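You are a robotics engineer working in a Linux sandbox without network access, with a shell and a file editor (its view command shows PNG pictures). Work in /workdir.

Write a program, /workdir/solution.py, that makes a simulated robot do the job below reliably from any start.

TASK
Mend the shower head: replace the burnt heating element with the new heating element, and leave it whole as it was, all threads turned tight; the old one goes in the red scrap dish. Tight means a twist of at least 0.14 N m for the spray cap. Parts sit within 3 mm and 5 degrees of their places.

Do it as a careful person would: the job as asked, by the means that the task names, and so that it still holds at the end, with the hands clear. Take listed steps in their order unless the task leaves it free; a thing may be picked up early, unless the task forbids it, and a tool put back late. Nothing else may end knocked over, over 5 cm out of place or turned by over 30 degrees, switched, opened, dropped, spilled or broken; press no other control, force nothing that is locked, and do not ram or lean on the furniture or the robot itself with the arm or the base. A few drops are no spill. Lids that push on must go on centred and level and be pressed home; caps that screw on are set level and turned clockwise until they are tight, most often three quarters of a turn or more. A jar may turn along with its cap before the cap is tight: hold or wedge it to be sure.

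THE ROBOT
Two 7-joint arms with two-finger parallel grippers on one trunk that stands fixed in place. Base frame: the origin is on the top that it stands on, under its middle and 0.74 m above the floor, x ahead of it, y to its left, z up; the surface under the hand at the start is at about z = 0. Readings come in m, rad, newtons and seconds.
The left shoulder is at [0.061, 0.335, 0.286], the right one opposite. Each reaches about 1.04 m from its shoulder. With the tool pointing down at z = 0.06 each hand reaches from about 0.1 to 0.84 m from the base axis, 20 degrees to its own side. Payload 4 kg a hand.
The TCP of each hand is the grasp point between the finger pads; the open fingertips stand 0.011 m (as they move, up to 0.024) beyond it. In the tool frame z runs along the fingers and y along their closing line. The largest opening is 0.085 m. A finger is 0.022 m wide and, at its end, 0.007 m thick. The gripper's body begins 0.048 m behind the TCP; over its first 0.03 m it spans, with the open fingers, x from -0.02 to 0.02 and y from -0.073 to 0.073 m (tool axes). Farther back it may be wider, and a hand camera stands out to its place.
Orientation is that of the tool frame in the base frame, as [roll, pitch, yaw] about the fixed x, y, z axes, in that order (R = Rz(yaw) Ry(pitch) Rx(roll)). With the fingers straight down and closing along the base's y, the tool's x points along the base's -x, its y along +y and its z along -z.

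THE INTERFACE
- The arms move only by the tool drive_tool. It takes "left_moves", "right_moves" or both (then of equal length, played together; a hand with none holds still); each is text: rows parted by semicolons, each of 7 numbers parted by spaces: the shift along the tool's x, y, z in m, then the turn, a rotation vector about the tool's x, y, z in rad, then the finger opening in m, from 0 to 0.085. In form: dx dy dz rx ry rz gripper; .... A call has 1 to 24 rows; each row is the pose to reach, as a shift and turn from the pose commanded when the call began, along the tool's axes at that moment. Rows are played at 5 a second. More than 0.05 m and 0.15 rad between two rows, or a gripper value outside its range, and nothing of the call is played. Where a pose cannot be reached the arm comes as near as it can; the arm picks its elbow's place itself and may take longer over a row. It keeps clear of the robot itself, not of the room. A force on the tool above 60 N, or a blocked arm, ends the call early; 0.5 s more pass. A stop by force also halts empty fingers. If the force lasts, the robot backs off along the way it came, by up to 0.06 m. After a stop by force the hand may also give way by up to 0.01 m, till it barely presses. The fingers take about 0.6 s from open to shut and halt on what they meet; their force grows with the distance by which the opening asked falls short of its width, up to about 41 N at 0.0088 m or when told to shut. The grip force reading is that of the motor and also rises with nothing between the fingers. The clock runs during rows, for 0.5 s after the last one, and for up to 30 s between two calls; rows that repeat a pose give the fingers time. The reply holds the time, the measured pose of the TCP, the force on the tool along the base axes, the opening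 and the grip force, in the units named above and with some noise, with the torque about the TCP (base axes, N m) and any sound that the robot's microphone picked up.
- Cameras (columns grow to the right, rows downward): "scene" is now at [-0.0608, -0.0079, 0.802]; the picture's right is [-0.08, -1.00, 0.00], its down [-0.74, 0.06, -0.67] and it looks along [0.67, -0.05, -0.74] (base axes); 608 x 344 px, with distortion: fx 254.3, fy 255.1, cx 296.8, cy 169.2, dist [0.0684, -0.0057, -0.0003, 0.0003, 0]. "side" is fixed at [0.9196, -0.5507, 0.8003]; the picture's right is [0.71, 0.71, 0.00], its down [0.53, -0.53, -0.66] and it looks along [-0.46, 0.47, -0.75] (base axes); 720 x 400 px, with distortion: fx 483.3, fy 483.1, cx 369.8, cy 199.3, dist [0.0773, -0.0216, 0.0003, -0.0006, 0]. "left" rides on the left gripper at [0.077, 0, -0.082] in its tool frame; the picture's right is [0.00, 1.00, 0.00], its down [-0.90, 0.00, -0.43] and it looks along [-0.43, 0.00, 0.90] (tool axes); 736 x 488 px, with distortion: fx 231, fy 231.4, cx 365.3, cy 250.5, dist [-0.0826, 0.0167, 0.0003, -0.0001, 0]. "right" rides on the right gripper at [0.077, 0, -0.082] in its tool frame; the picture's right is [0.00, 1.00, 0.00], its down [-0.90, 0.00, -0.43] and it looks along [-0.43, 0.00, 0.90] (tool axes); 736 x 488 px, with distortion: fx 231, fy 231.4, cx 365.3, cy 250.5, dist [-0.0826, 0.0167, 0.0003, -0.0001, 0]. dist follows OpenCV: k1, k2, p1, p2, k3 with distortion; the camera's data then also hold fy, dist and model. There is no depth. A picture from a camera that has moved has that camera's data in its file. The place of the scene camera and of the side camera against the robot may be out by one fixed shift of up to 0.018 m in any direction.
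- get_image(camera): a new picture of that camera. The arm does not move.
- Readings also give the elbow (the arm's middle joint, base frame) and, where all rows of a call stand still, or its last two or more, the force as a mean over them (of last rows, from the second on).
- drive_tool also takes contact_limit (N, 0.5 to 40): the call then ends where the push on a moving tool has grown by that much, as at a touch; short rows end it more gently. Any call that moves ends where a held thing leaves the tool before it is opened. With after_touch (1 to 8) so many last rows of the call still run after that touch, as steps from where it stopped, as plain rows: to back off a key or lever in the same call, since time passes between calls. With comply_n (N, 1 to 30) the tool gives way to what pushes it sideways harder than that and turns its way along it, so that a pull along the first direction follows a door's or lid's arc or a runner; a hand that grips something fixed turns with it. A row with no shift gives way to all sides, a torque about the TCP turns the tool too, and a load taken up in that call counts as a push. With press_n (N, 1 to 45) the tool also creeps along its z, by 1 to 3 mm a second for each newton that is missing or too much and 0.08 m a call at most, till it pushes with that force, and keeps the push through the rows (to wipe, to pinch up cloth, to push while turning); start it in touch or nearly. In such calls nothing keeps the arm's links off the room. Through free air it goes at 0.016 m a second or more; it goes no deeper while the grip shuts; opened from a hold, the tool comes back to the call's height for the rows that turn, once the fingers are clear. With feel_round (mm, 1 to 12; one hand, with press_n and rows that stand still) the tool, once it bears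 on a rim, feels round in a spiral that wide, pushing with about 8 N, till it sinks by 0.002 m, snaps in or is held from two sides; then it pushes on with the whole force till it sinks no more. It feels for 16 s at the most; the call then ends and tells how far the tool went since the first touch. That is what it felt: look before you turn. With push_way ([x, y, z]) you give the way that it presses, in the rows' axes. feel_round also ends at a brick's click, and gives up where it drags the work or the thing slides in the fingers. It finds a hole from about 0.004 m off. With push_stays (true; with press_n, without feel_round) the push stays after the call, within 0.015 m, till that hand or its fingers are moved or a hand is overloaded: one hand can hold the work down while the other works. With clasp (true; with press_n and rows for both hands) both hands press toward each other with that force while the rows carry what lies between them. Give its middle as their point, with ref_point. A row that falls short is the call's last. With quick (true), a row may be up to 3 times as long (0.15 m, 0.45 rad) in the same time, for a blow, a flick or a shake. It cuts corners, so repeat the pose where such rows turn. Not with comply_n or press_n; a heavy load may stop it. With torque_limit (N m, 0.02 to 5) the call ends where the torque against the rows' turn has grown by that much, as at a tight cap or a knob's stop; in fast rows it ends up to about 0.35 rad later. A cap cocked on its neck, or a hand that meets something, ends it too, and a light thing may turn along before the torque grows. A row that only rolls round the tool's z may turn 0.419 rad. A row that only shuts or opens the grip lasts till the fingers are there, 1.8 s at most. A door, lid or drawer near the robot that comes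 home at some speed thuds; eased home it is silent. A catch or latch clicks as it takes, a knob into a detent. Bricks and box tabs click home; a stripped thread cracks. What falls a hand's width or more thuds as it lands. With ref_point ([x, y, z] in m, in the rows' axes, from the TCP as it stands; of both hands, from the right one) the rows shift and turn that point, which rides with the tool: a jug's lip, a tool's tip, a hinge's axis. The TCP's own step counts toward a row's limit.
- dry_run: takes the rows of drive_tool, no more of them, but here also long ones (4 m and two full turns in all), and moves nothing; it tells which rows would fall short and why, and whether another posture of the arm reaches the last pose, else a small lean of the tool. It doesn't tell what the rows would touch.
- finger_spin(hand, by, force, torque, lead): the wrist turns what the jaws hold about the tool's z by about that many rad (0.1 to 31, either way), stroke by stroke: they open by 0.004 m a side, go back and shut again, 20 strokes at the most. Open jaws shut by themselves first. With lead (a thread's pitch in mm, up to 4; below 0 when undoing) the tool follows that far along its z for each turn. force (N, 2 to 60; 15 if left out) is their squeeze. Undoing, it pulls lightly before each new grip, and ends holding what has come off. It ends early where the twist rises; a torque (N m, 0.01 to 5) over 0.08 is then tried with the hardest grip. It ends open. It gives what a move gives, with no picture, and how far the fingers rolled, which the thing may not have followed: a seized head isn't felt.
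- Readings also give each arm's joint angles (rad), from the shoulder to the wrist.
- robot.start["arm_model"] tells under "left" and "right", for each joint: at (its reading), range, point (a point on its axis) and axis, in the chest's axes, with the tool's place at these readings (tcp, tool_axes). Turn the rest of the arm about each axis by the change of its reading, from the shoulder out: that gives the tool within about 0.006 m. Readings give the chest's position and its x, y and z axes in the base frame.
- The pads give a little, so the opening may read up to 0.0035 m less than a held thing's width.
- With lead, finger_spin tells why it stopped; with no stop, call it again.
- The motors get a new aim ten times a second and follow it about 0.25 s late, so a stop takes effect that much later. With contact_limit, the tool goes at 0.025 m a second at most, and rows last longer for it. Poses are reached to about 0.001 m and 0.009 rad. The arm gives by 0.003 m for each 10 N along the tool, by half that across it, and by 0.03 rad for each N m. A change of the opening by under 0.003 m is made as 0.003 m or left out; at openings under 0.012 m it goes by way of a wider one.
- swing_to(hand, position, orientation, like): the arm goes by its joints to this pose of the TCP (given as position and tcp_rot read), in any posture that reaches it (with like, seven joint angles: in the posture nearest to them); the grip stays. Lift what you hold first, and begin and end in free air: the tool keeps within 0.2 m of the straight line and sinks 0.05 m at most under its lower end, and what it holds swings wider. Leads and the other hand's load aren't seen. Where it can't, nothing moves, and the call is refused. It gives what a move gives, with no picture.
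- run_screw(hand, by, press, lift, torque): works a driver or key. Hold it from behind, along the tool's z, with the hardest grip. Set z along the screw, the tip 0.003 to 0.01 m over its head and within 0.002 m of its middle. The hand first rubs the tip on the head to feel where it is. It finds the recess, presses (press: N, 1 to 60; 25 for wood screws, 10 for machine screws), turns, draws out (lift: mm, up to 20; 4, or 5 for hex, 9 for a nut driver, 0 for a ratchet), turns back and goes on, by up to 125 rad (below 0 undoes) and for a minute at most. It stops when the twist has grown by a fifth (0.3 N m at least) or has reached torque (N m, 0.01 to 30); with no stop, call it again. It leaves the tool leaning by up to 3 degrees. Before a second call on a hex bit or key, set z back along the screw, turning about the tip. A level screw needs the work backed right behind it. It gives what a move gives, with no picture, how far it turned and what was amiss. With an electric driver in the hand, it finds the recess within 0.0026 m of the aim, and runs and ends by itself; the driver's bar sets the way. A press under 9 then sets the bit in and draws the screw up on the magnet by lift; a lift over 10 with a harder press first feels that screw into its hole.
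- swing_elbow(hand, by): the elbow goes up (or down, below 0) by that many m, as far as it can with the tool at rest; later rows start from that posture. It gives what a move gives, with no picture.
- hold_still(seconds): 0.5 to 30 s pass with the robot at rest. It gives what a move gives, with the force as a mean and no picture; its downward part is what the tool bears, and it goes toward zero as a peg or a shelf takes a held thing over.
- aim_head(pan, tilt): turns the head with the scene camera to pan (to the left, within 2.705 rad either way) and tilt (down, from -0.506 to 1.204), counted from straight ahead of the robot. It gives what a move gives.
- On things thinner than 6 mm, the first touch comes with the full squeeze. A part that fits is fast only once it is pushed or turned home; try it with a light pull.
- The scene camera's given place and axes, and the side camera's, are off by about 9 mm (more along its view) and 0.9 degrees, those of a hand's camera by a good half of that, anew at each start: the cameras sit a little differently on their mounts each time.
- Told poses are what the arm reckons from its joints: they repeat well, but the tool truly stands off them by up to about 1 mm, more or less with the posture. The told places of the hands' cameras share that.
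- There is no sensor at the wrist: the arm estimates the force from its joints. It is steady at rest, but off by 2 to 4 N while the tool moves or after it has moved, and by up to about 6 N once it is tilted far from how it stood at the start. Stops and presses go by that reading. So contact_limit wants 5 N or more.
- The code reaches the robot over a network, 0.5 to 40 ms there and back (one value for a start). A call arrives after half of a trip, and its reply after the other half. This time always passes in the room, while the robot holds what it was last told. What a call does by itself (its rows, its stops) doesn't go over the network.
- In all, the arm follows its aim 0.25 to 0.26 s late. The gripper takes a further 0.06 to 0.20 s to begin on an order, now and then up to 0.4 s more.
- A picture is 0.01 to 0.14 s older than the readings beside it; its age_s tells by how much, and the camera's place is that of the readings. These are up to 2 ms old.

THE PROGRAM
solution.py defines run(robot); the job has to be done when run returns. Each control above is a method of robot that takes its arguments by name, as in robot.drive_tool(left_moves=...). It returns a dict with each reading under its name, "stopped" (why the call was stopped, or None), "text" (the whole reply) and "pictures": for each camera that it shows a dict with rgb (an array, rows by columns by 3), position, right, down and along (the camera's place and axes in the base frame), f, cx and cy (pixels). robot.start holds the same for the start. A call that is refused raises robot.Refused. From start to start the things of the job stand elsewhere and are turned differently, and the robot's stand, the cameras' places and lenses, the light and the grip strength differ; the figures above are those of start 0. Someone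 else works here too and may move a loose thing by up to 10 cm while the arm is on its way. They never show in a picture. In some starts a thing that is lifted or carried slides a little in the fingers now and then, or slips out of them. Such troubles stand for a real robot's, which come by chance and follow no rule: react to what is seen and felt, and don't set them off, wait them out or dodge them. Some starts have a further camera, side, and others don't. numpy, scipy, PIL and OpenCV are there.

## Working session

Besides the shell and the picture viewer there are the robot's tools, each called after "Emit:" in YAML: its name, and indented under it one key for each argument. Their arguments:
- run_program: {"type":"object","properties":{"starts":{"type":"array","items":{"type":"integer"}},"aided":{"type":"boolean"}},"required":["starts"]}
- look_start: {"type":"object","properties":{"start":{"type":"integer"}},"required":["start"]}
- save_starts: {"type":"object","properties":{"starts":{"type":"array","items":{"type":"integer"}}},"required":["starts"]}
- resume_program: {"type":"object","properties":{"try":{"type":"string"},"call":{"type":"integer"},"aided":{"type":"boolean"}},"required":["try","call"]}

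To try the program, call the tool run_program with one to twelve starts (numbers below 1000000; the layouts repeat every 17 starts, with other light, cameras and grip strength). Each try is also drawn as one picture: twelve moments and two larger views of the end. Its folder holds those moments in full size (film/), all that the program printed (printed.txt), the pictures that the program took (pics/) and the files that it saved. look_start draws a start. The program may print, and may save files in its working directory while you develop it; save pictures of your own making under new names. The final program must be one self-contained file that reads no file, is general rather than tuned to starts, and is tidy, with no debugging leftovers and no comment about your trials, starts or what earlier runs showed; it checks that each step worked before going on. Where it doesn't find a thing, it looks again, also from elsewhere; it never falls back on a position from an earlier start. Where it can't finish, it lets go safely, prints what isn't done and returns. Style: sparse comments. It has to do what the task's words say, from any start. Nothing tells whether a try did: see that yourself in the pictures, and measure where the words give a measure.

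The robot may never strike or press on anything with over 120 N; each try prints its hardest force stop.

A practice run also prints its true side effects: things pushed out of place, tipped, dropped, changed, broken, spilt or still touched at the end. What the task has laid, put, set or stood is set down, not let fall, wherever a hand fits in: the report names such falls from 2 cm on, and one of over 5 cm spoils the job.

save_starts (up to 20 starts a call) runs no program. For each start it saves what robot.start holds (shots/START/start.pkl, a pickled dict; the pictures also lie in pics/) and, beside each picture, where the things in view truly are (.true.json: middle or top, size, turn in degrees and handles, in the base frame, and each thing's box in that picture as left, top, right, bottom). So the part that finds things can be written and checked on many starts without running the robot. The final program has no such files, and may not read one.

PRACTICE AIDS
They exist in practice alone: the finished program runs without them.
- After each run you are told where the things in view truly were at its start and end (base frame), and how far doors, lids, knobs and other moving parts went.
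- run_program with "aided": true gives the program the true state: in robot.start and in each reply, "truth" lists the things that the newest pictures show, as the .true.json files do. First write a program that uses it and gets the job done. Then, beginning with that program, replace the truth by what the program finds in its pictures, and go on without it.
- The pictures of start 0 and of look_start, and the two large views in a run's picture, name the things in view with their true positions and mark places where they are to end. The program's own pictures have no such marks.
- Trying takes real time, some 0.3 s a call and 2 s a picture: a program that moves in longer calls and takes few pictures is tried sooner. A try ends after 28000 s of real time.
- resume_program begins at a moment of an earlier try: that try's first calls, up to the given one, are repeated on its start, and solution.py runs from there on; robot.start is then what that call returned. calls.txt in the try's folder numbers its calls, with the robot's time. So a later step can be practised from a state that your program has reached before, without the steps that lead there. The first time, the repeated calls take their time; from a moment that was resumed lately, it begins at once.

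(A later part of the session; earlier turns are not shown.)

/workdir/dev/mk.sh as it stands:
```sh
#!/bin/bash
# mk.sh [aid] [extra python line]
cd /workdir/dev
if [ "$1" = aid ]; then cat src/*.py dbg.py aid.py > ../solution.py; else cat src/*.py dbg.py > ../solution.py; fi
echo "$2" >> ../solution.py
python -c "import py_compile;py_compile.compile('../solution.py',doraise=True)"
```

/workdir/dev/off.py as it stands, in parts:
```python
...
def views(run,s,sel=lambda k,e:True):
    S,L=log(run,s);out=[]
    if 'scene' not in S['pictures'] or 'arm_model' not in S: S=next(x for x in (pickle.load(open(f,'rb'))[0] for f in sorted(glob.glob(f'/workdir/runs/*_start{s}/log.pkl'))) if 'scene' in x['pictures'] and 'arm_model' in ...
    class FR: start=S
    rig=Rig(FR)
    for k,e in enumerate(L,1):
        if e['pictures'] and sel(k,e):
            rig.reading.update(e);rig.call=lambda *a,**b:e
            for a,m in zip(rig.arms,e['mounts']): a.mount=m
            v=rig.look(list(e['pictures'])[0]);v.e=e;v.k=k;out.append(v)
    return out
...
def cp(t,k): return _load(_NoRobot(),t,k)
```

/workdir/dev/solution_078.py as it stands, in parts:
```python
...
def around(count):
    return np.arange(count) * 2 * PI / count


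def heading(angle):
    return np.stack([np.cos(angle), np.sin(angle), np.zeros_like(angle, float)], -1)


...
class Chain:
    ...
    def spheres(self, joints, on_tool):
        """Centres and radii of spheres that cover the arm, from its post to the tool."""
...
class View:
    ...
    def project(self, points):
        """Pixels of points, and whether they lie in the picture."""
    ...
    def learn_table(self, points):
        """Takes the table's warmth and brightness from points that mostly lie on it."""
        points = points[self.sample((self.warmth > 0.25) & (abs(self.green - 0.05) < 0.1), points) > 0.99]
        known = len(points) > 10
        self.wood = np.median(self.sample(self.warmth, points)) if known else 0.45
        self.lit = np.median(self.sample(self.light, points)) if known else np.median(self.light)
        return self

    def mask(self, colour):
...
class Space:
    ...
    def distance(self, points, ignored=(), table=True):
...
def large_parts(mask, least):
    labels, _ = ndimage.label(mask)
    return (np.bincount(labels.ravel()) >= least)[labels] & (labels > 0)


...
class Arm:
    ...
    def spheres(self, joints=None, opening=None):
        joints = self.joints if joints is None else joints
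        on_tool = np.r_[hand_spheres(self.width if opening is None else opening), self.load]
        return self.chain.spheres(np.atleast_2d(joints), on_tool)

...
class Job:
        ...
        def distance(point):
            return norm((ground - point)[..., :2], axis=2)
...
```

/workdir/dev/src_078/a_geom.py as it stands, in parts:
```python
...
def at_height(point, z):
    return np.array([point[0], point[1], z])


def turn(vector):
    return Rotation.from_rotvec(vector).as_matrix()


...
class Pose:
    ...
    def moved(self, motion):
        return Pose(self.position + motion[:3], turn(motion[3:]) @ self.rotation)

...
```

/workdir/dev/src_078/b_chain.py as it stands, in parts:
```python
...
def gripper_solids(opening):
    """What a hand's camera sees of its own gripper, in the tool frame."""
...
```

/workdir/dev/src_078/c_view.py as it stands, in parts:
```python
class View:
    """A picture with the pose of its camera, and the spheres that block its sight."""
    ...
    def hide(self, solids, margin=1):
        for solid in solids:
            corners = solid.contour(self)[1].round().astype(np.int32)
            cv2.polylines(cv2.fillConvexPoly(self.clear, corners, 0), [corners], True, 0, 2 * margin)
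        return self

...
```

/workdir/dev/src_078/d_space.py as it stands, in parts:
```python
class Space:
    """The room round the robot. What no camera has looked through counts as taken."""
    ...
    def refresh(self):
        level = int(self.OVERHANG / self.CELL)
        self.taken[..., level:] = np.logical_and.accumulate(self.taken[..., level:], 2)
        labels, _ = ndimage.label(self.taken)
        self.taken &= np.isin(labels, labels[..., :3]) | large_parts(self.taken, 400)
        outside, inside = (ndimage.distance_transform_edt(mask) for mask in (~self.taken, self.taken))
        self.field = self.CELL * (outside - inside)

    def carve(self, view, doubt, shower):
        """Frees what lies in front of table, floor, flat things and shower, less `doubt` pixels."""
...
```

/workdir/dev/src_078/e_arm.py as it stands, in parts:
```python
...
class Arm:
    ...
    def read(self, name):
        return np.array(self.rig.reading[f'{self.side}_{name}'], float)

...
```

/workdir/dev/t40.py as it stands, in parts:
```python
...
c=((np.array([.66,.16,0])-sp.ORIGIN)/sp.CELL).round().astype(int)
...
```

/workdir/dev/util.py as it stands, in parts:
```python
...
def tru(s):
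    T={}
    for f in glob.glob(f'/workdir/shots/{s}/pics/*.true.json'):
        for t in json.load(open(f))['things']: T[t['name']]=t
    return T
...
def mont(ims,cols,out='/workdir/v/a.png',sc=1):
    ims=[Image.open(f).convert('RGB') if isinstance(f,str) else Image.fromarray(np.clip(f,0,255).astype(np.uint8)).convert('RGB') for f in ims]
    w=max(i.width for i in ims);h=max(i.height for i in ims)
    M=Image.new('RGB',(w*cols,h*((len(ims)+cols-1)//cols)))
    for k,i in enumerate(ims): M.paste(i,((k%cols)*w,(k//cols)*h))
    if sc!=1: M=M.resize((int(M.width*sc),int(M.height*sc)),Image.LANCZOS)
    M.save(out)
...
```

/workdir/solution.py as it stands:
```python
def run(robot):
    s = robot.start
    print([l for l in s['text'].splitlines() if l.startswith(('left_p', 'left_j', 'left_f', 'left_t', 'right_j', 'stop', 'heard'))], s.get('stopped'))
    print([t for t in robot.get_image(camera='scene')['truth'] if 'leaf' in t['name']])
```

Emit:
resume_program:
  try: "078_start233"
  call: 219
  aided: true

```text
start 233: the program ran to its end; ended at 346 s after 1 calls; force stops 0; side effects: shower leaflet is still touched; picture: runs/079_start233/film.png
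truly, at the start (base frame, m): shower body middle [0.616, -0.155, 0.033], turned 5.0 degrees; new heating element middle [0.816, -0.164, 0.026], turned -4.0 degrees; spray cap middle [0.639, -0.153, 0.084], turned 5.0 degrees; shower scrap top [0.422, -0.22, 0.004], turned -1.0 degrees; shower leaflet middle [0.695, 0.164, 0.133], turned -2.0 degrees; red scrap dish middle [0.422, -0.22, 0.013], turned -1.0 degrees
truly, at the end (base frame, m): shower body middle [0.459, -0.064, 0.033], turned 14.0 degrees; baffle disc middle [0.299, 0.046, 0.008], turned 15.0 degrees; new heating element middle [0.645, -0.046, 0.022], turned -5.0 degrees; heating chamber middle [0.285, -0.075, 0.029], turned 16.0 degrees; spray cap middle [0.601, -0.165, 0.028], turned 173.0 degrees; burnt heating element middle [0.481, -0.059, 0.058], turned 14.0 degrees; shower scrap top [0.422, -0.22, 0.004], turned -1.0 degrees; red scrap dish middle [0.422, -0.22, 0.013], turned -1.0 degrees; shower leaflet middle [0.694, 0.164, 0.135], turned -2.0 degrees; small green tray middle [0.817, -0.163, 0.006], turned -4.0 degrees; kitchen light switch middle [0.719, 0.5, 0.16], slid to -0.0 (shut 0.0, open 0.004)
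truly, parts that move: kitchen light switch slides from 0 (shut) to 4 (open) mm: -0 at the start, -0 to -0 on the way, -0 at the end
['left_position: [0.4503, 0.1624, 0.2532]', 'left_tcp_rot: [3.019, 1.035, 1.932]', 'left_force: [4.0, 5.3, 25.7]', 'left_joint angles: [-0.274, 0.298, -0.028, 2.36, -1.515, 0.981, -0.497]', 'right_joint angles: [0.567, 0.634, -0.003, 1.571, 0.0, 0.937, -0.295]'] None
[{'name': 'shower leaflet', 'centre': [0.694, 0.164, 0.135], 'size': [0.42, 0.193, 0.265], 'yaw': -2.0, 'tilt': 1, 'foot_top_z': [0.0, 0.269]}]
```

Emit:
resume_program:
  try: "078_start233"
  call: 220
  aided: true

```text
start 233: the program ran to its end; ended at 347 s after 1 calls; force stops 1, the hardest at 91 N; side effects: shower leaflet is still touched; picture: runs/080_start233/film.png
truly, at the start (base frame, m): shower body middle [0.616, -0.155, 0.033], turned 5.0 degrees; new heating element middle [0.816, -0.164, 0.026], turned -4.0 degrees; spray cap middle [0.639, -0.153, 0.084], turned 5.0 degrees; shower scrap top [0.422, -0.22, 0.004], turned -1.0 degrees; shower leaflet middle [0.695, 0.164, 0.133], turned -2.0 degrees; red scrap dish middle [0.422, -0.22, 0.013], turned -1.0 degrees
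truly, at the end (base frame, m): shower body middle [0.459, -0.064, 0.033], turned 14.0 degrees; baffle disc middle [0.299, 0.046, 0.008], turned 15.0 degrees; new heating element middle [0.645, -0.046, 0.022], turned -5.0 degrees; heating chamber middle [0.285, -0.075, 0.029], turned 16.0 degrees; spray cap middle [0.601, -0.165, 0.028], turned 173.0 degrees; burnt heating element middle [0.481, -0.059, 0.058], turned 14.0 degrees; shower scrap top [0.422, -0.22, 0.004], turned -1.0 degrees; red scrap dish middle [0.422, -0.22, 0.013], turned -1.0 degrees; shower leaflet middle [0.712, 0.114, 0.133], turned -5.0 degrees; small green tray middle [0.817, -0.163, 0.006], turned -4.0 degrees
['left_position: [0.4693, 0.1335, 0.2477]', 'left_tcp_rot: [2.843, 1.014, 1.771]', 'left_force: [-2.2, 1.1, 1.3]', 'left_joint angles: [-0.11, 0.318, 0.012, 2.363, -1.695, 0.916, -0.356]', 'right_joint angles: [0.565, 0.634, -0.002, 1.571, 0.0, 0.937, -0.295]', 'stops so far: 1, the hardest at 91 N', 'stopped (left hand): the force on the tool passed its limit at 91 N (the readings are from after the stop); the commanded pose is now the measured one'] stopped (left hand): the force on the tool passed its limit at 91 N (the readings are from after the stop); the commanded pose is now the measured one
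[{'name': 'shower leaflet', 'centre': [0.712, 0.114, 0.133], 'size': [0.42, 0.193, 0.265], 'yaw': -5.0, 'tilt': 0, 'foot_top_z': [0.0, 0.265]}]
```

```bash
cd /workdir/dev; ./mk.sh x "_STOP=2"; cat src/c_view.py; grep -l leaflet t*.py | tr '\n' ' '
```

```text
class View:
    """A picture with the pose of its camera, and the spheres that block its sight."""

    def __init__(self, picture, spheres):
        self.rgb = picture['rgb'].astype(np.float32)
        red, green, blue = np.log(cv2.GaussianBlur(self.rgb, (0, 0), 1) + 4).transpose(2, 0, 1)
        self.warmth, self.green, self.light = red - blue, green - (red + blue) / 2, (red + green + blue) / 3
        self.red = red - green
        self.spheres, self.clear = spheres, np.ones(self.light.shape, np.float32)
        axes = np.column_stack([picture[name] for name in ('right', 'down', 'along')])
        self.told = np.array(picture['position']), turn(turn_vector(axes))
        self.position, self.axes = self.told
        self.focal = np.array([picture['f'], picture.get('fy', picture['f'])])
        self.centre = np.array([picture['cx'], picture['cy']])
        self.dist = np.array(picture.get('dist', [0] * 5), float)
        self.size = np.array(self.rgb.shape[1::-1])

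    def mount(self, error):
        """Corrects the told pose by a shift and a turn in the camera's own axes."""
        position, axes = self.told
        self.position, self.axes = position + axes @ error[:3], axes @ turn(error[3:])
        return self

    def project(self, points):
        """Pixels of points, and whether they lie in the picture."""
        local = (points - self.position) @ self.axes
        depth = np.maximum(local[..., 2], 1e-3)
        x, y = (local[..., 0] / depth).clip(-3, 3), (local[..., 1] / depth).clip(-3, 3)
        k1, k2, p1, p2, k3 = self.dist
        r2 = x * x + y * y
        gain = 1 + r2 * (k1 + r2 * (k2 + r2 * k3)) + 2 * p1 * y + 2 * p2 * x
        pixels = np.stack([x * gain + p2 * r2, y * gain + p1 * r2], -1) * self.focal + self.centre
        inside = (depth > 0.01) & (r2 < 6) & (pixels >= 0).all(-1) & (pixels <= self.size - 1).all(-1)
        return pixels, inside

    def on_plane(self, pixels, position, rotation):
        """Where the rays of pixels meet the x-y plane of a frame, in that frame."""
        flat = cv2.undistortPoints(((pixels - self.centre) / self.focal)[:, None], np.eye(3), self.dist)[:, 0]
        rays = np.column_stack([flat, np.ones(len(flat))]) @ self.axes.T @ rotation
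        eye = (self.position - position) @ rotation
        return (eye - rays * eye[2] / np.minimum(rays[:, 2:], -1e-3))[:, :2]

    @cached_property
    def dots(self):
        """Pixels of small spots that are darker than all that is round them."""
        grey = np.log(self.rgb.mean(2) + 4)
        fine = cv2.GaussianBlur(grey, (0, 0), 0.9)
        depth = cv2.GaussianBlur(grey, (0, 0), 2.2) - fine
        lone = cv2.erode(fine, cv2.circle(np.zeros((7, 7), np.uint8), (3, 3), 3, 1)) - fine > 0.05
        rows, columns = np.argwhere((lone & (depth == cv2.dilate(depth, np.ones((5, 5)))))[1:-1, 1:-1]).T + 1
        before, after = (np.array([depth[rows, columns + k], depth[rows + k, columns]]) for k in (-1, 1))
        offsets = (before - after) / (before + after - 2 * depth[rows, columns] - 1e-9) / 2
        return np.r_[([columns, rows] + offsets).T, [[0, 0]]]

    def sample(self, image, points):
        pixels, inside = self.project(points)
        return lookup(np.asarray(image, np.float32), pixels) * inside

    def sees(self, points):
        """Whether points are in the picture and not behind an arm or its load."""
        rays = points.reshape(-1, 3) - self.position
        length = norm(rays, axis=1, keepdims=True)
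        centres = self.spheres[0] - self.position
        along = rays / length @ centres.T
        hidden = (along > 0) & (along < length) & ((centres ** 2).sum(1) - along ** 2 < self.spheres[1] ** 2)
        return (self.sample(self.clear, points) > 0.99) & ~hidden.any(1).reshape(points.shape[:-1])

    def hide(self, solids, margin=1):
        for solid in solids:
            corners = solid.contour(self)[1].round().astype(np.int32)
            cv2.polylines(cv2.fillConvexPoly(self.clear, corners, 0), [corners], True, 0, 2 * margin)
        return self

    def learn_table(self, points):
        """Takes the table's warmth and brightness from points that mostly lie on it."""
        points = points[self.sample((self.warmth > 0.25) & (abs(self.green - 0.05) < 0.1), points) > 0.99]
        known = len(points) > 10
        self.wood = np.median(self.sample(self.warmth, points)) if known else 0.45
        self.lit = np.median(self.sample(self.light, points)) if known else np.median(self.light)
        return self

    def mask(self, colour):
        warmth, green, light = self.warmth - self.wood, self.green, self.light - self.lit
        pale = (self.warmth < 0.55 * self.wood) & (abs(green) < 0.13)
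        return {'red': lambda: (green < -0.2) & (warmth > 0),
                'green': lambda: (green > 0.22) & (warmth < 0),
                'white': lambda: pale & (light > -0.35) & (warmth > -0.48),
                'blue': lambda: (warmth < -0.85) & (green < 0.22),
                'orange': lambda: (warmth > 0.5) & (green > -0.2) & (self.red > 0.3),
                'black': lambda: (warmth < -0.15) & (light < -0.55),
                'wood': lambda: (self.warmth > 0.68 * self.wood) & (warmth < 0.22) & (abs(green - 0.05) < 0.1),
                'backdrop': lambda: (self.warmth > 0.68 * self.wood) | (green > 0.13)}[colour]()

    def spots(self, colour, radius, near, within):
        """How well each place at the height of `near` fits a round patch of a colour."""
        cell = max(radius / 8, 0.002)
        grid = plane(near, within + 2 * radius, cell)
        patch = self.sample(self.mask(colour), grid)
        patch[patch > 0] *= self.sees(grid[patch > 0])
        r = norm(plane(np.zeros(3), 2 * radius, cell), axis=2) / radius
        inner, outer = r < 1, (r > 1.5) & (r < 1.9)
        score = cv2.filter2D(patch, -1, inner / inner.sum() - outer / outer.sum())
        nearness = np.interp(norm(grid - near, axis=2), [0, within], [1, 0.4], right=0)
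        return grid, ndimage.gaussian_filter(score, 2) * nearness

    def circles(self, channel, edges, near, within):
        """How well each place at the height of `near` fits the middle of edges (radius, contrast)."""
        grid, offsets = plane(near, within + 0.06, 0.0015), plane(np.zeros(3), 0.06, 0.0015)
        slopes = np.gradient(ndimage.gaussian_filter(self.sample(getattr(self, channel), grid), 0.7))
        slopes /= np.hypot(*slopes) + 0.02
        r = norm(offsets, axis=2) + 1e-9
        rings = sum(-np.sign(contrast) * np.exp(-((r - radius) / 0.0015) ** 2) for radius, contrast in edges)
        score = sum(cv2.filter2D(slopes[k], -1, rings * offsets[..., k] / r) for k in (0, 1)) / abs(rings).sum()
        return grid, score * (norm(grid - near, axis=2) < within)


def lookup(image, pixels):
    return ndimage.map_coordinates(image, [pixels[..., 1], pixels[..., 0]], order=1, mode='nearest')


def plane(centre, reach, cell):
    steps = cell * np.arange(-int(reach / cell), int(reach / cell) + 1)
    return centre + np.stack(np.meshgrid(steps, steps, [0], indexing='ij'), -1)[:, :, 0]


def peaks(*maps):
    """The places at which maps of (grid, score) peak, the highest first."""
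    score = np.max([score for _, score in maps], 0)
    found = (score == ndimage.maximum_filter(score, 9)) & (score > 0.08)
    return list(maps[0][0][found][np.argsort(-score[found])])


t40.py 
```

Emit:
run_program:
  starts: [233]
  aided: true

```text
start 233: the program ran to its end; ended at 76 s after 45 calls; force stops 0; side effects: none; picture: runs/081_start233/film.png
truly, at the start (base frame, m): shower body middle [0.616, -0.155, 0.033], turned 5.0 degrees; new heating element middle [0.816, -0.164, 0.026], turned -4.0 degrees; spray cap middle [0.639, -0.153, 0.084], turned 5.0 degrees; shower scrap top [0.422, -0.22, 0.004], turned -1.0 degrees; shower leaflet middle [0.695, 0.164, 0.133], turned -2.0 degrees; red scrap dish middle [0.422, -0.22, 0.013], turned -1.0 degrees
truly, at the end (base frame, m): shower body middle [0.616, -0.155, 0.033], turned 5.0 degrees; new heating element middle [0.816, -0.164, 0.026], turned -4.0 degrees; spray cap middle [0.639, -0.153, 0.084], turned 5.0 degrees; shower scrap top [0.422, -0.22, 0.004], turned -1.0 degrees
truly, parts that move: kitchen light switch slides from 0 (shut) to 4 (open) mm: -0 at the start, -0 to -0 on the way, -0 at the end
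cpu 1
```

```bash
cd /workdir/dev; cp solution_078.py ../solution.py; cat t40.py; cat > t56.py <<'E'
from off import *
J=cp('081_start233',2); sp=J.space
q=np.array([-0.274, 0.298, -0.028, 2.36, -1.515, 0.981, -0.497]); a=J.rig.arms[0]
(c,),r=a.spheres(q,0.085)
for k in range(20,len(r)): print(k,c[k],r[k],'%.3f'%(sp.distance(c[k][None])[0]-r[k]))
h=(sp.taken*sp.grid[...,2]).max(2)
i0,j0=((np.array([0.45,0.05,0])-sp.ORIGIN)/sp.CELL).round().astype(int)[:2]
print('y',sp.grid[0,j0:j0+16,0,1])
for i in range(i0,i0+14): print('%.3f'%sp.grid[i,0,0,0],' '.join('%3d'%(1000*v) for v in h[i,j0:j0+16]))
V=views(81,233); print([(v.k,list(v.e['pictures'])[0]) for v in V])
ims=[]
for v in V:
    v.learn_table(np.concatenate([t.position + 0.12 * heading(around(30)) for t in (J.dish,J.tray,J.body)]))
    b=v.mask('backdrop').astype(np.uint8); b=large_parts(cv2.morphologyEx(b, cv2.MORPH_CLOSE, np.ones((3, 3))), 2500)
    d=cv2.distanceTransform(b.astype(np.uint8), cv2.DIST_L2, 3)>(7 if 'scene' in v.e['pictures'] else 4)
    px,ins=v.project(np.array([[0.49,0.2,0.26]]))
    if not ins[0]: continue
    im=v.rgb.copy(); im[d]=im[d]*0.6+np.array([0,100,0])
    im=np.pad(im,((100,100),(100,100),(0,0))); x,y=px[0].astype(int); cv2.circle(im,(x+100,y+100),2,(255,0,0),-1)
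    im=im[y:y+200,x:x+200].copy(); cv2.putText(im,str(v.k),(2,14),0,0.5,(255,255,0)); ims.append(im)
mont(ims,5,sc=1.5)
E
python t56.py
```

```text
from off import *
S,L=log(49,148);prev=None
for k,e in enumerate(L,1):
    for t in e['truth']:
        if 'leaflet' in t['name'] and (prev is None or abs(t['yaw']-prev)>3): print(k,t);prev=t['yaw']
J=cp('049_start148',8);J.rig.reading.update(L[192]);A=J.helper;sp=J.space
h=((sp.taken*(sp.grid[...,2]+.01)).max(2)*100).round().astype(int)
c=((np.array([.66,.16,0])-sp.ORIGIN)/sp.CELL).round().astype(int)
print('y',(sp.ground[0,c[1]-18:c[1]+19:2,1]*100).round())
for i in range(c[0]-10,c[0]+11,2): print(round(sp.ground[i,0,0],2),h[i,c[1]-18:c[1]+19:2])
mont(['/workdir/runs/049_start148/film/'+f for f in ('07_309s.png','08_389s.png','11_716s.png','00_0s.png')],2,sc=.7)
20 [0.2638 0.3851 0.5213] 0.05 0.091
21 [0.2926 0.3905 0.4657] 0.05 0.114
22 [0.3388 0.3993 0.4193] 0.043 0.140
23 [0.304  0.3927 0.4007] 0.043 0.132
24 [0.3421 0.3586 0.3851] 0.044 0.145
25 [0.3587 0.3284 0.3648] 0.044 0.142
26 [0.3753 0.2982 0.3445] 0.044 0.139
27 [0.3919 0.2679 0.3242] 0.044 0.106
28 [0.4085 0.2377 0.3039] 0.044 0.078
29 [0.3588 0.2582 0.2268] 0.022 0.144
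30 [0.3828 0.2703 0.2285] 0.022 0.121
31 [0.406  0.2819 0.2302] 0.022 0.100
32 [0.4301 0.294  0.2318] 0.022 0.081
33 [0.385  0.2881 0.2787] 0.03 0.119
34 [0.3771 0.1834 0.2803] 0.024 0.130
35 [0.4731 0.2316 0.287 ] 0.024 0.032
36 [0.3808 0.1669 0.2704] 0.02 0.136
37 [0.4851 0.2193 0.2777] 0.02 0.022
38 [0.4023 0.1546 0.259 ] 0.012 0.130
39 [0.4835 0.1954 0.2647] 0.012 0.039
40 [0.4111 0.1407 0.2494] 0.011 0.131
41 [0.4905 0.1806 0.255 ] 0.011 0.046
y [0.045 0.06  0.075 0.09  0.105 0.12  0.135 0.15  0.165 0.18  0.195 0.21  0.225 0.24  0.255 0.27 ]
0.450   0   0   0   0   0   0   0   0   0   0   0   0   0   0   0   0
0.465   0   0   0   0   0   0   0   0   0   0   0   0   0   0   0   0
0.480   0   0   0   0   0   0   0   0   0 105 120  90   0   0   0   0
0.495   0   0   0   0   0   0   0   0   0  90 105 105 120 120  90  60
0.510   0   0   0   0   0   0   0   0   0   0  90 105 120 120  90  60
0.525   0   0   0   0   0   0   0   0   0   0   0   0 270 255 240  60
0.540   0   0   0   0   0   0   0   0   0  60   0 255 270 255 240  60
0.555   0   0   0   0   0   0   0   0  60 224 240 255 270 255 240 224
0.570   0   0   0   0   0   0   0   0 210 224 240 255 270 255 240 210
0.585   0   0   0   0   0   0 180 195 210 224 240 255 270 255 240 224
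0.600   0   0   0   0   0 164 180 195 210 224 240 255 270 255 240 195
0.615   0   0   0 135 150 164 180 195 210 224 240 255 270 255 240 195
0.630   0   0   0   0 135 164 180 195 210 224 224 255 270 255 240 224
0.645   0   0  30   0   0   0 120 150 164 180 195 255 270 255 240 180
[(13, 'left'), (15, 'left'), (17, 'right'), (19, 'right'), (21, 'scene'), (23, 'scene'), (25, 'scene'), (30, 'left'), (32, 'left'), (40, 'right'), (43, 'right'), (45, 'right')]
```

View /workdir/v/a.png

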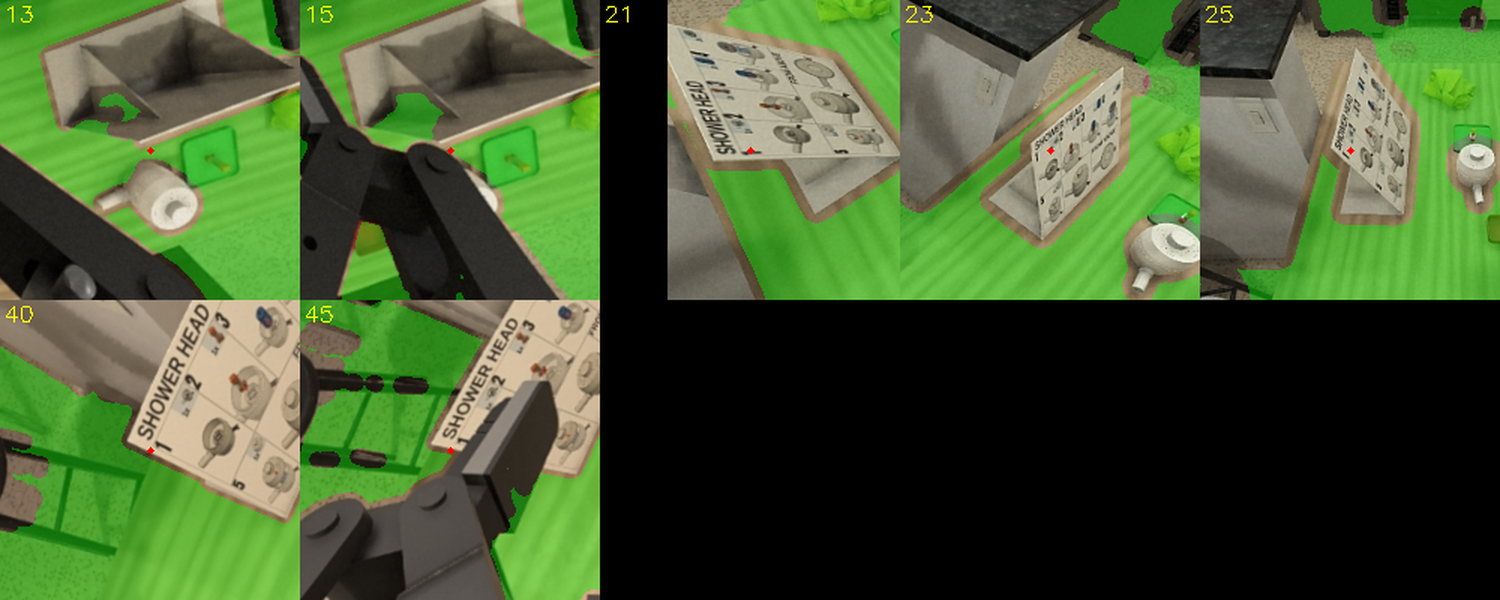

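```bash
cd /workdir/dev; diff -q ../solution.py solution_078.py; for r in 052 053 063 064 074 078; do echo -n "$r: "; ls -d ../runs/${r}_*/pics 2>/dev/null | wc -l; done; ls ../runs/078_start233/pics/*.png | head -18 | xargs -n1 basename | tr '\n' ' '; ls ../shots | tr '\n' ' '; python - <<'E'
from util import *
print()
for s in range(17):
    T=tru(s); t=T.get('shower leaflet'); print(s, t and (t['centre'],t['yaw']), [k for k in ('small green tray','shower scrap','spray cap') if k not in T])
E
```

```text
052: 0
053: 0
063: 2
064: 12
074: 12
078: 12
000_left.png 000_right.png 000_scene.png 000_side.png 017_left.png 019_left.png 022_right.png 024_right.png 026_scene.png 028_scene.png 030_scene.png 036_left.png 038_left.png 049_right.png 052_right.png 055_right.png 058_right.png 061_right.png 0 1 10 11 12 13 14 15 16 17 18 19 2 20 21 22 23 24 25 26 27 28 29 3 30 31 32 33 4 5 6 7 8 9 
0 ([0.665, 0.151, 0.133], -11.0) ['small green tray']
1 None []
2 ([0.308, 0.275, 0.133], 32.0) []
3 ([0.319, 0.283, 0.133], 39.0) []
4 ([0.672, 0.142, 0.133], -8.0) ['small green tray']
5 ([0.328, 0.284, 0.133], 46.0) []
6 ([0.682, 0.169, 0.133], 8.0) ['small green tray']
7 None []
8 ([0.654, 0.193, 0.133], 18.0) ['small green tray']
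9 ([0.661, 0.126, 0.133], -10.0) ['small green tray']
10 ([0.356, 0.159, 0.133], 16.0) []
11 ([0.669, 0.138, 0.133], -17.0) ['small green tray']
12 ([0.695, 0.164, 0.133], -2.0) ['small green tray']
13 ([0.313, 0.304, 0.133], 39.0) []
14 ([0.3, 0.291, 0.133], 40.0) []
15 None []
16 ([0.468, 0.157, 0.133], 4.0) []
```

```bash
cd /workdir/dev; cat > maps.py <<'E'
from off import *
import os
TR={s:tru(s) for s in range(17)}
TRIES=[d for r in ('063','064','074','078') for d in sorted(glob.glob(f'/workdir/runs/{r}_*'))]
def load(d):
    s=int(d.split('start')[1]); T=TR[s%17]
    fs=[f for f in sorted(glob.glob(d+'/pics/*.png')) if not os.path.basename(f).startswith('000')][:12]
    places=[at_height(np.array(T[n].get('centre',T[n].get('top')),float),0) for n in ('shower scrap','new heating element','spray cap')]
    V=[]
    for f in fs:
        j=json.load(open(f[:-4]+'.json')); j['rgb']=np.array(Image.open(f).convert('RGB'))
        v=View(j,None); v.far='scene' in f; v.name=os.path.basename(f)[:-4]
        v.learn_table(np.concatenate([p+0.12*heading(around(30)) for p in places])); V.append(v)
    L=T.get('shower leaflet'); P=None
    if L:
        u,w=np.meshgrid(np.linspace(-.21,.21,29),np.linspace(0.25,1,16))
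        P=np.stack([u,-0.0965+w*0.153,0.265*w],-1).reshape(-1,3)@turn(np.radians(L['yaw'])*UP).T+at_height(np.array(L['centre']),0)
    return s,V,places,P
def build(V,places):
    sp=Space()
    for v in V: sp.carve(v,7 if v.far else 4,places[2])
    sp.refresh(); return sp
def score(sp,places,P):
    zone=(norm(sp.ground-places[2],axis=2)<0.5)
    vol=int(sp.taken[zone].sum())
    return (round(1000*sp.distance(P,table=False).max()) if P is not None else None),vol
if __name__=='__main__':
    o=[]
    for d in TRIES:
        s,V,places,P=load(d); o.append((s%17,s,*score(build(V,places),places,P)))
    for l in range(17): print('L%d'%l,[x[1:] for x in o if x[0]==l])
E
time python maps.py
```

```text
L0 [(204, 15, 6256), (221, 12, 8459)]
L1 [(205, None, 11407), (222, None, 8114)]
L2 [(206, 16, 5815), (223, 25, 5232), (240, 27, 5741)]
L3 [(207, 15, 5336), (224, 5, 6288), (241, 11, 5220), (258, 10, 6168)]
L4 [(208, 25, 3529), (225, 28, 3374), (242, 22, 3872)]
L5 [(209, 11, 6585), (226, 47, 5352)]
L6 [(210, 66, 3581), (227, 41, 6233), (244, 61, 3465)]
L7 [(211, None, 10752), (228, None, 10685)]
L8 [(212, 89, 849), (229, 54, 1282)]
L9 [(213, 147, 1401), (230, 34, 5012)]
L10 [(214, 28, 6261), (231, 27, 6000)]
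L11 [(215, 74, 4563), (232, 63, 5648)]
L12 [(216, 20, 7304), (233, 39, 4520)]
L13 [(217, 17, 5969)]
L14 [(218, 86, 7092)]
L15 [(202, None, 10884), (219, None, 15404)]
L16 [(203, 40, 7982), (220, 18, 8494), (237, 16, 8545)]
real	0m32.316s
user	0m52.737s
sys	0m0.907s
```

```bash
cd /workdir/dev; cat > maps2.py <<'E'
from maps import *
import sys
ims=[]
for d in TRIES:
    if d.split('start')[1] not in sys.argv[1:]: continue
    s,V,places,P=load(d); sp=Space(); bad=[]
    for v in V:
        sp.grid=P[None,None]; sp.taken=np.ones((1,1,len(P)),bool); sp.carve(v,7 if v.far else 4,places[2]); bad.append(~sp.taken[0,0])
    print(s,[(v.name[4],int(b.sum())) for v,b in zip(V,bad)])
    k=np.argmax([b.sum() for b in bad]); v=V[k]; px,ins=v.project(P); im=v.rgb.copy()
    for p in px[bad[k]]: cv2.circle(im,(int(p[0]),int(p[1])),1,(0,255,0),-1)
    x,y=px[ins].mean(0).astype(int); im=np.pad(im,((130,130),(170,170),(0,0)))[y:y+260,x:x+340].copy()
    cv2.putText(im,'%d %s w%.2f'%(s,v.name,v.wood),(2,14),0,0.5,(255,255,0)); ims.append(im)
mont(ims,4)
E
python maps2.py 213 212 218 215 210 232 244 229 226 203 225 240
```

```text
203 [('l', 4), ('l', 8), ('r', 0), ('r', 54), ('s', 4), ('s', 0), ('s', 0), ('l', 0), ('l', 0), ('r', 0), ('r', 0), ('r', 3)]
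210 [('l', 221), ('l', 281), ('r', 0), ('r', 19), ('s', 0), ('s', 0), ('s', 0), ('l', 7), ('l', 7), ('r', 0), ('r', 1), ('r', 0)]
212 [('l', 409), ('l', 349), ('r', 0), ('r', 1), ('s', 0), ('s', 0), ('s', 0), ('l', 1), ('l', 13), ('r', 0), ('r', 0), ('r', 0)]
213 [('l', 55), ('l', 316), ('r', 0), ('r', 8), ('s', 0), ('s', 0), ('s', 0), ('l', 26), ('l', 20), ('r', 0), ('r', 0), ('r', 0)]
215 [('l', 61), ('l', 36), ('r', 0), ('r', 0), ('s', 1), ('s', 0), ('s', 0), ('l', 32), ('l', 33), ('r', 0), ('r', 0), ('r', 0)]
218 [('l', 0), ('l', 0), ('r', 114), ('r', 106), ('s', 0), ('s', 0), ('s', 0), ('r', 57), ('r', 0), ('l', 0), ('l', 0), ('l', 18)]
225 [('l', 29), ('l', 1), ('r', 0), ('r', 19), ('s', 0), ('s', 5), ('s', 23), ('l', 0), ('l', 24), ('r', 0), ('r', 0), ('r', 0)]
226 [('l', 0), ('l', 0), ('r', 1), ('r', 104), ('s', 0), ('s', 0), ('s', 0), ('r', 0), ('r', 0), ('l', 4), ('l', 0), ('l', 0)]
229 [('l', 354), ('l', 300), ('r', 0), ('r', 0), ('s', 0), ('s', 0), ('s', 0), ('l', 0), ('l', 9), ('r', 0), ('r', 0), ('r', 0)]
232 [('l', 5), ('l', 10), ('r', 0), ('r', 0), ('s', 0), ('s', 0), ('s', 0), ('l', 3), ('l', 5), ('r', 0), ('r', 0), ('r', 0)]
240 [('l', 37), ('l', 24), ('r', 0), ('r', 7), ('s', 0), ('s', 0), ('s', 1), ('l', 0), ('l', 0), ('r', 0), ('r', 0), ('r', 0)]
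244 [('l', 94), ('l', 321), ('r', 0), ('r', 0), ('s', 13), ('s', 0), ('s', 0), ('l', 18), ('l', 0), ('r', 0), ('r', 0), ('r', 0)]
```

View /workdir/v/a.png

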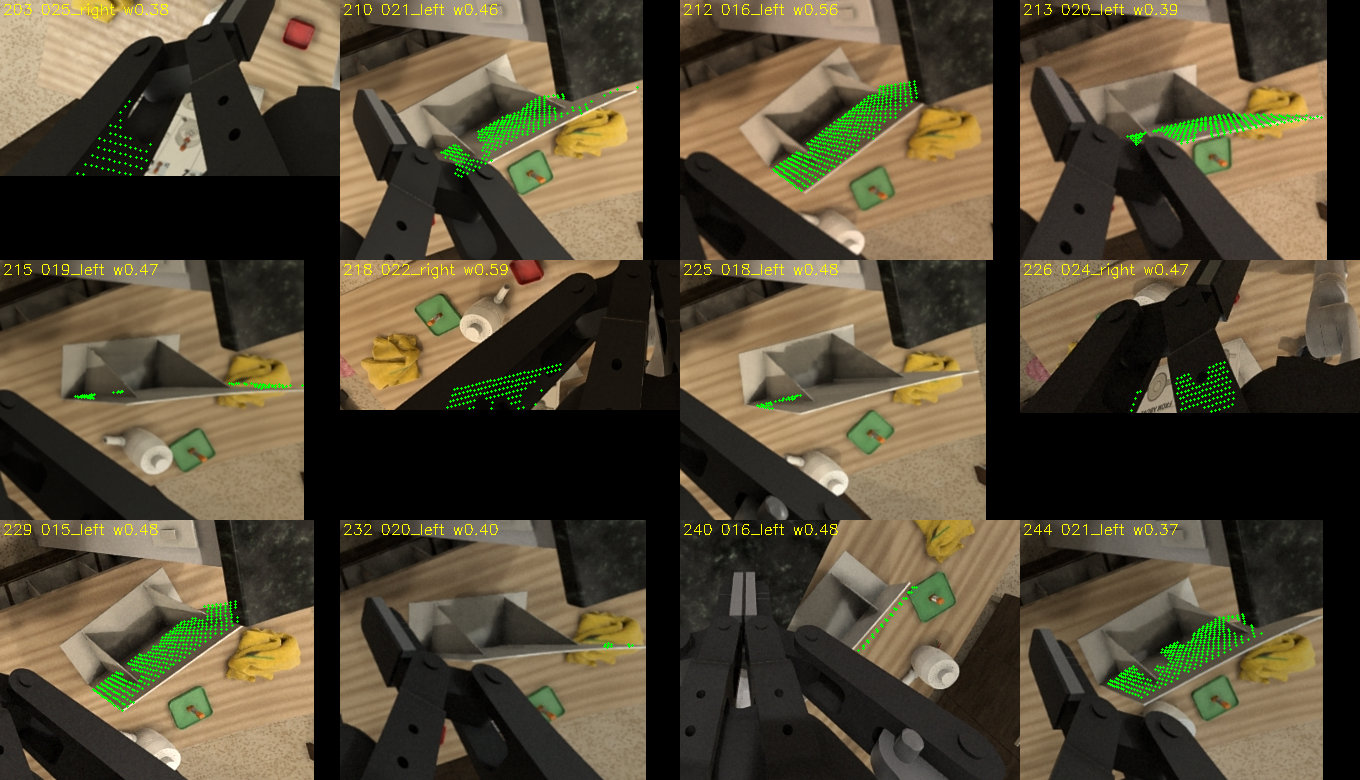

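```bash
cd /workdir/dev; python - <<'E'
s=open('maps.py').read()
s=s.replace("""        v.learn_table(""","""        if not v.far:
            C=np.column_stack([[0,1,0],[-0.9026,0,-0.4305],[-0.4305,0,0.9026]]); R=v.axes@C.T; p=v.position-R@[0.077,0,-0.082]
            v.hide([x.moved(p,R) for x in gripper_solids(0 if len(V) in (0,2) else 0.085)],12)
        v.learn_table(""")
open('maps.py','w').write(s)
E
cat src/cz_match.py; sed -n '1,/^class Part/p' src/f_things.py; sed -n '1,/^class Pose/p' src/a_geom.py; cat > maps3.py <<'E'
from maps import *
ims=[]
for d in TRIES:
    if d.split('start')[1] not in '205 211 202 219 228 213 212 218 215 210 233 226'.split(): continue
    s,V,places,P=load(d); sp=build(V,places)
    im=np.dstack([sp.wood*25,sp.wood*25,sp.wood*25]).clip(0,255); im[sp.taken[...,20],2]=255; im[sp.taken[...,10],0]+=90
    if P is not None:
        for p in P[[0,28,-29,-1]]: i,j=((p-sp.ORIGIN)/sp.CELL).round().astype(int)[:2]; im[i,j]=(0,255,0)
    im=cv2.resize(im[::-1,::-1][:,15:125].clip(0,255).astype(np.uint8),None,fx=3,fy=3,interpolation=0); cv2.putText(im,str(s),(2,14),0,0.5,(255,255,0)); ims.append(im)
mont(ims,4)
E
python maps3.py
```

```text
HOLE_RINGS = np.array([0.029, 0.037, 0.045])
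SHIFTS, TILTS, SPIN = np.split(np.diag([0.01, 0.01, 0.01, 0.3, 0.3, 0.3]), [3, 5])


class Solid:
    """A convex piece of a thing; in `channel` it exceeds its surroundings by about `contrast`."""

    def __init__(self, points, channel=None, contrast=0.0, flat=False):
        self.points, self.channel, self.contrast, self.flat = np.array(points), channel, contrast, flat

    def moved(self, position, rotation=np.eye(3), shown=True):
        channel = self.channel if shown else None
        return Solid(position + self.points @ rotation.T, channel, self.contrast, self.flat and shown)

    def contour(self, view):
        """Corners of its outline in space and in the picture, with the sides that start there."""
        pixels = view.project(self.points)[0]
        order = cv2.convexHull(pixels.astype(np.float32), returnPoints=False)[:, 0]
        return self.points[order], pixels[order], pixels[np.roll(order, -1)] - pixels[order]

    def covers(self, view, pixels, margin):
        _, corners, sides = self.contour(view)
        normals = sides[:, ::-1] * [1, -1] / (norm(sides, axis=1, keepdims=True) + 1e-9)
        return (pixels @ normals.T - (corners * normals).sum(1)).max(-1) < margin * (len(corners) > 2)


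def cylinder(radius, *heights):
    return np.concatenate([radius * heading(around(48)) + z * UP for z in heights])


def box(xs, ys, zs):
    return np.array(list(product(xs, ys, zs)))


def visible_edges(view, solids):
    """Points along the outlines that show, their normals in the picture, and their solids."""
    found = []
    depth = [norm(solid.points.mean(0) - view.position) for solid in solids]
    for solid, own in zip(solids, depth):
        if solid.channel:
            corners, _, sides = solid.contour(view)
            lengths = norm(sides, axis=1) + 1e-9
            along = np.linspace(0, lengths.sum(), int(min(lengths.sum() / 2, 90)) + 2)[1:-1]
            share, side = np.modf(np.interp(along, np.r_[0, lengths.cumsum()], np.arange(len(sides) + 1)))
            side = side.astype(int)
            points = corners[side] + share[:, None] * (np.roll(corners, -1, 0) - corners)[side]
            pixels, shown = view.project(points)[0], view.sees(points)
            for other, distance in zip(solids, depth):
                if other is not solid and not other.flat and (distance < own or other.channel == solid.channel):
                    shown &= ~other.covers(view, pixels, 1)
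            found.append((points[shown], (sides[:, ::-1] * [1, -1] / lengths[:, None])[side[shown]], solid))
    return found


def edge_marks(view, points, normals, solid, reach):
    """For each quarter pixel across an outline, how clearly an edge of the right kind lies there."""
    pixels = view.project(points)[0][:, None] + normals[:, None] * np.arange(-reach - 5, reach + 6)[:, None] / 4
    profile = lookup(getattr(view, solid.channel), pixels)
    step = (ndimage.gaussian_filter1d(profile[:, :-10] - profile[:, 10:], 2)[..., None] / solid.contrast).max(2)
    return (step == ndimage.maximum_filter1d(step, 9)) * np.tanh((step - 0.2).clip(0))


def edge_rates(view, points, normals, pose, freedoms):
    """How many quarter pixels each freedom moves each point across the outline."""
    nudged = points + 0.01 * (freedoms[:, None, :3] + np.cross(freedoms[:, None, 3:], points - pose.position))
    return 400 * ((view.project(nudged)[0] - view.project(points)[0]) * normals).sum(2)


def lattice(count, dimensions):
    return np.array(list(product(np.linspace(-1, 1, count), repeat=dimensions)))


def match_outline(views, solids, pose, freedoms, rounds=(1, 0.5, 0.2, 0.08), bias=0.01):
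    """The pose at which the outline best meets the pictures' edges, and the share that does.

    Each row of `freedoms` is the largest shift and turn to try.
    """
    count = 13 if len(freedoms) <= 3 else 3
    steps, total, share = lattice(count, len(freedoms)), 0, 0
    for scale in rounds:
        placed = [solid.moved(pose.position, pose.rotation) for solid in solids]
        edges = [(view, *edge) for view in views for edge in visible_edges(view, placed) if len(edge[0])]
        if sum(len(edge[1]) for edge in edges) < 12:
            return pose, 0
        rates = scale * np.hstack([edge_rates(*edge[:3], pose, freedoms) for edge in edges])
        reach, blur = int(abs(rates).sum(0).max()) + 12, max(3.5, 0.72 * norm(rates, axis=0).max() / (count - 1))
        marks = np.concatenate([edge_marks(*edge, reach) for edge in edges])
        marks = (2.5 * blur * ndimage.gaussian_filter1d(marks, blur)).clip(0, 1)
        shares = marks[np.arange(len(marks)), (steps @ rates + reach + 0.5).astype(int)].sum(1) / (len(marks) + 10)
        best = (shares - bias * norm(total + scale * steps, axis=1) ** 2).argmax()
        total, share = total + scale * steps[best], shares[best]
        pose = pose.moved(scale * steps[best] @ freedoms)
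    return pose, share


def match_any_yaw(view, solids, place, yaws, freedoms):
    return best_match(match_outline([view], solids, Pose(place, turn(yaw * UP)), freedoms) for yaw in yaws)


def best_match(matches):
    return max(matches, key=lambda match: match[1])


def hole_radii(view, dots, face):
    return norm(view.on_plane(dots, face.position, face.rotation), axis=1)


def nearest_rings(radii):
    return HOLE_RINGS[abs(radii[:, None] - HOLE_RINGS).argmin(1)]


def ring_misses(view, dots, face):
    """How far dots lie from the nearest ring of holes in the cap's face."""
    radii = hole_radii(view, dots, face)
    return radii - nearest_rings(radii)


def match_holes(view, face, freedoms):
    """The pose of the cap's face, from a rough one, and the dots that are its holes."""
    radii = norm(plane(np.zeros(3), 0.05, 0.001), axis=2) - HOLE_RINGS[1]
    pattern = np.cos(2 * PI * radii / 0.008) * (abs(radii) < 0.012)
    votes = []
    for z in np.arange(-3, 4) * 0.005:
        flat = view.on_plane(view.dots, face.position + z * face.rotation[:, 2], face.rotation)
        counts = np.histogram2d(*1000 * flat.T, np.arange(-180.5, 181))[0]
        _, most, _, (y, x) = cv2.minMaxLoc(cv2.filter2D(counts, -1, pattern))
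        votes.append((most, (x - 180) / 1000, (y - 180) / 1000, z))
    face = Pose(face.position + face.rotation @ max(votes)[1:], face.rotation)
    for tolerance in (0.0025, 0.002, 0.001):
        holes = view.dots[abs(ring_misses(view, view.dots, face)) < tolerance]
        if len(holes) > 12:
            fit = least_squares(lambda x: 1000 * ring_misses(view, holes, face.moved(x @ freedoms)),
                                np.zeros(len(freedoms)), loss='soft_l1', f_scale=0.2)
            face = face.moved(fit.x @ freedoms)
    misses = abs(ring_misses(view, view.dots, face))
    facing = (view.position - face.position) @ face.rotation[:, 2] > 0.06
    likely = facing and (misses < 0.0008).sum() > 0.7 * (misses < 0.004).sum()
    return face, view.dots[(misses < 0.0008) & likely]


class Thing:
    """A thing on the table; `position` is the middle of its foot."""

    LEAST = 0.3  # the share of it that has to show

    def __init__(self, name, colour, solids):
        self.name, self.colour, self.solids = name, colour, solids
        self.radius = norm(solids[0].points[:, :2], axis=1).max()
        self.height = max(solid.points[:, 2].max() for solid in solids)
        self.position, self.rotation = np.zeros(3), np.eye(3)
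        self.askew = False  # not known to stand upright on the table

    yaw = property(lambda self: azimuth(self.rotation[:, 0]))
    overturned = property(lambda self: self.rotation[2, 2] < -0.7)
    middle = property(lambda self: self.position + self.rotation[:, 2] * self.height / 2)

    def stand(self, position, yaw):
        self.position, self.rotation = position, turn(yaw * UP)

    def pillars(self):
        """Tops and radii of upright cylinders that hold it."""
        top = self.position[2] + max((solid.points @ self.rotation[2]).max() for solid in self.solids)
        return [(at_height(self.middle, top), np.hypot(self.radius, norm(self.rotation[:2, 2]) * self.height / 2))]

    def placed(self):
        return [solid.moved(self.position, self.rotation) for solid in self.solids]

    def likelihood(self, view, near, within):
        return view.spots(self.colour, self.radius, near + 0.6 * self.height * UP, within)

    def match(self, view, place):
        return match_outline([view], self.solids, Pose(place, turn(self.yaw * UP)), SHIFTS[:2])

    def sight(self, view, near):
        """Its likeliest pose, and how much of what should show there does."""
        places = [near] + [at_height(place, near[2]) for place in peaks(self.likelihood(view, near, 0.16))[:3]]
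        return best_match(self.match(view, place) for place in places)

    def find(self, view, near=None):
        pose, share = self.sight(view, self.position if near is None else near)
        if share > self.LEAST:
            self.stand(pose.position, azimuth(pose.rotation[:, 0]))
        return share > self.LEAST


class Dish(Thing):
    def __init__(self, name, colour, side, height, contrast):
        corner = np.r_[cylinder(0.012, 0.004), cylinder(0.0145, height)]
        points = np.concatenate([corner + shift for shift in box(*[(0.015 - side / 2, side / 2 - 0.015)] * 2, [0])])
        super().__init__(name, colour, [Solid(points, 'red', contrast)])

    def likelihood(self, view, near, within):
        return view.spots(self.colour, 0.74 * self.radius, near + 0.6 * self.height * UP, within)

    def match(self, view, place):
        return match_any_yaw(view, self.solids, place, around(3) / 4, np.r_[SHIFTS[:2], SPIN])


class Part(Thing):
"""Replaces the burnt heating element of a shower head with two arms."""
from contextlib import suppress
from functools import cached_property, partial
from itertools import product

import cv2
import numpy as np
from scipy import ndimage
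from scipy.optimize import least_squares
from scipy.sparse.csgraph import dijkstra
from scipy.spatial.distance import cdist
from scipy.spatial.transform import Rotation

PI = np.pi
UP = np.array([0.0, 0.0, 1.0])
norm = np.linalg.norm


class Trouble(Exception):
    """A step did not work."""


class Refusal(Trouble):
    """The robot did not take an order."""


FAULTS = Trouble, ValueError, IndexError, cv2.error  # a useless picture can leave a fit without data


def wrap(angle, period=2 * PI):
    return (angle + period / 2) % period - period / 2


def around(count):
    return np.arange(count) * 2 * PI / count


def heading(angle):
    return np.stack([np.cos(angle), np.sin(angle), np.zeros_like(angle, float)], -1)


def azimuth(vector):
    return np.arctan2(vector[..., 1], vector[..., 0])


def at_height(point, z):
    return np.array([point[0], point[1], z])


def turn(vector):
    return Rotation.from_rotvec(vector).as_matrix()


def turn_vector(rotation):
    return Rotation.from_matrix(rotation).as_rotvec()


def downward(yaw, lean=0.0, toward=0.0):
    """Fingers down, camera side at `yaw`, the wrist leaning to the azimuth `toward`."""
    level = np.column_stack([heading(yaw), heading(yaw - PI / 2), -UP])
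    return turn(lean * heading(toward + PI / 2)) @ level


class Pose:
```

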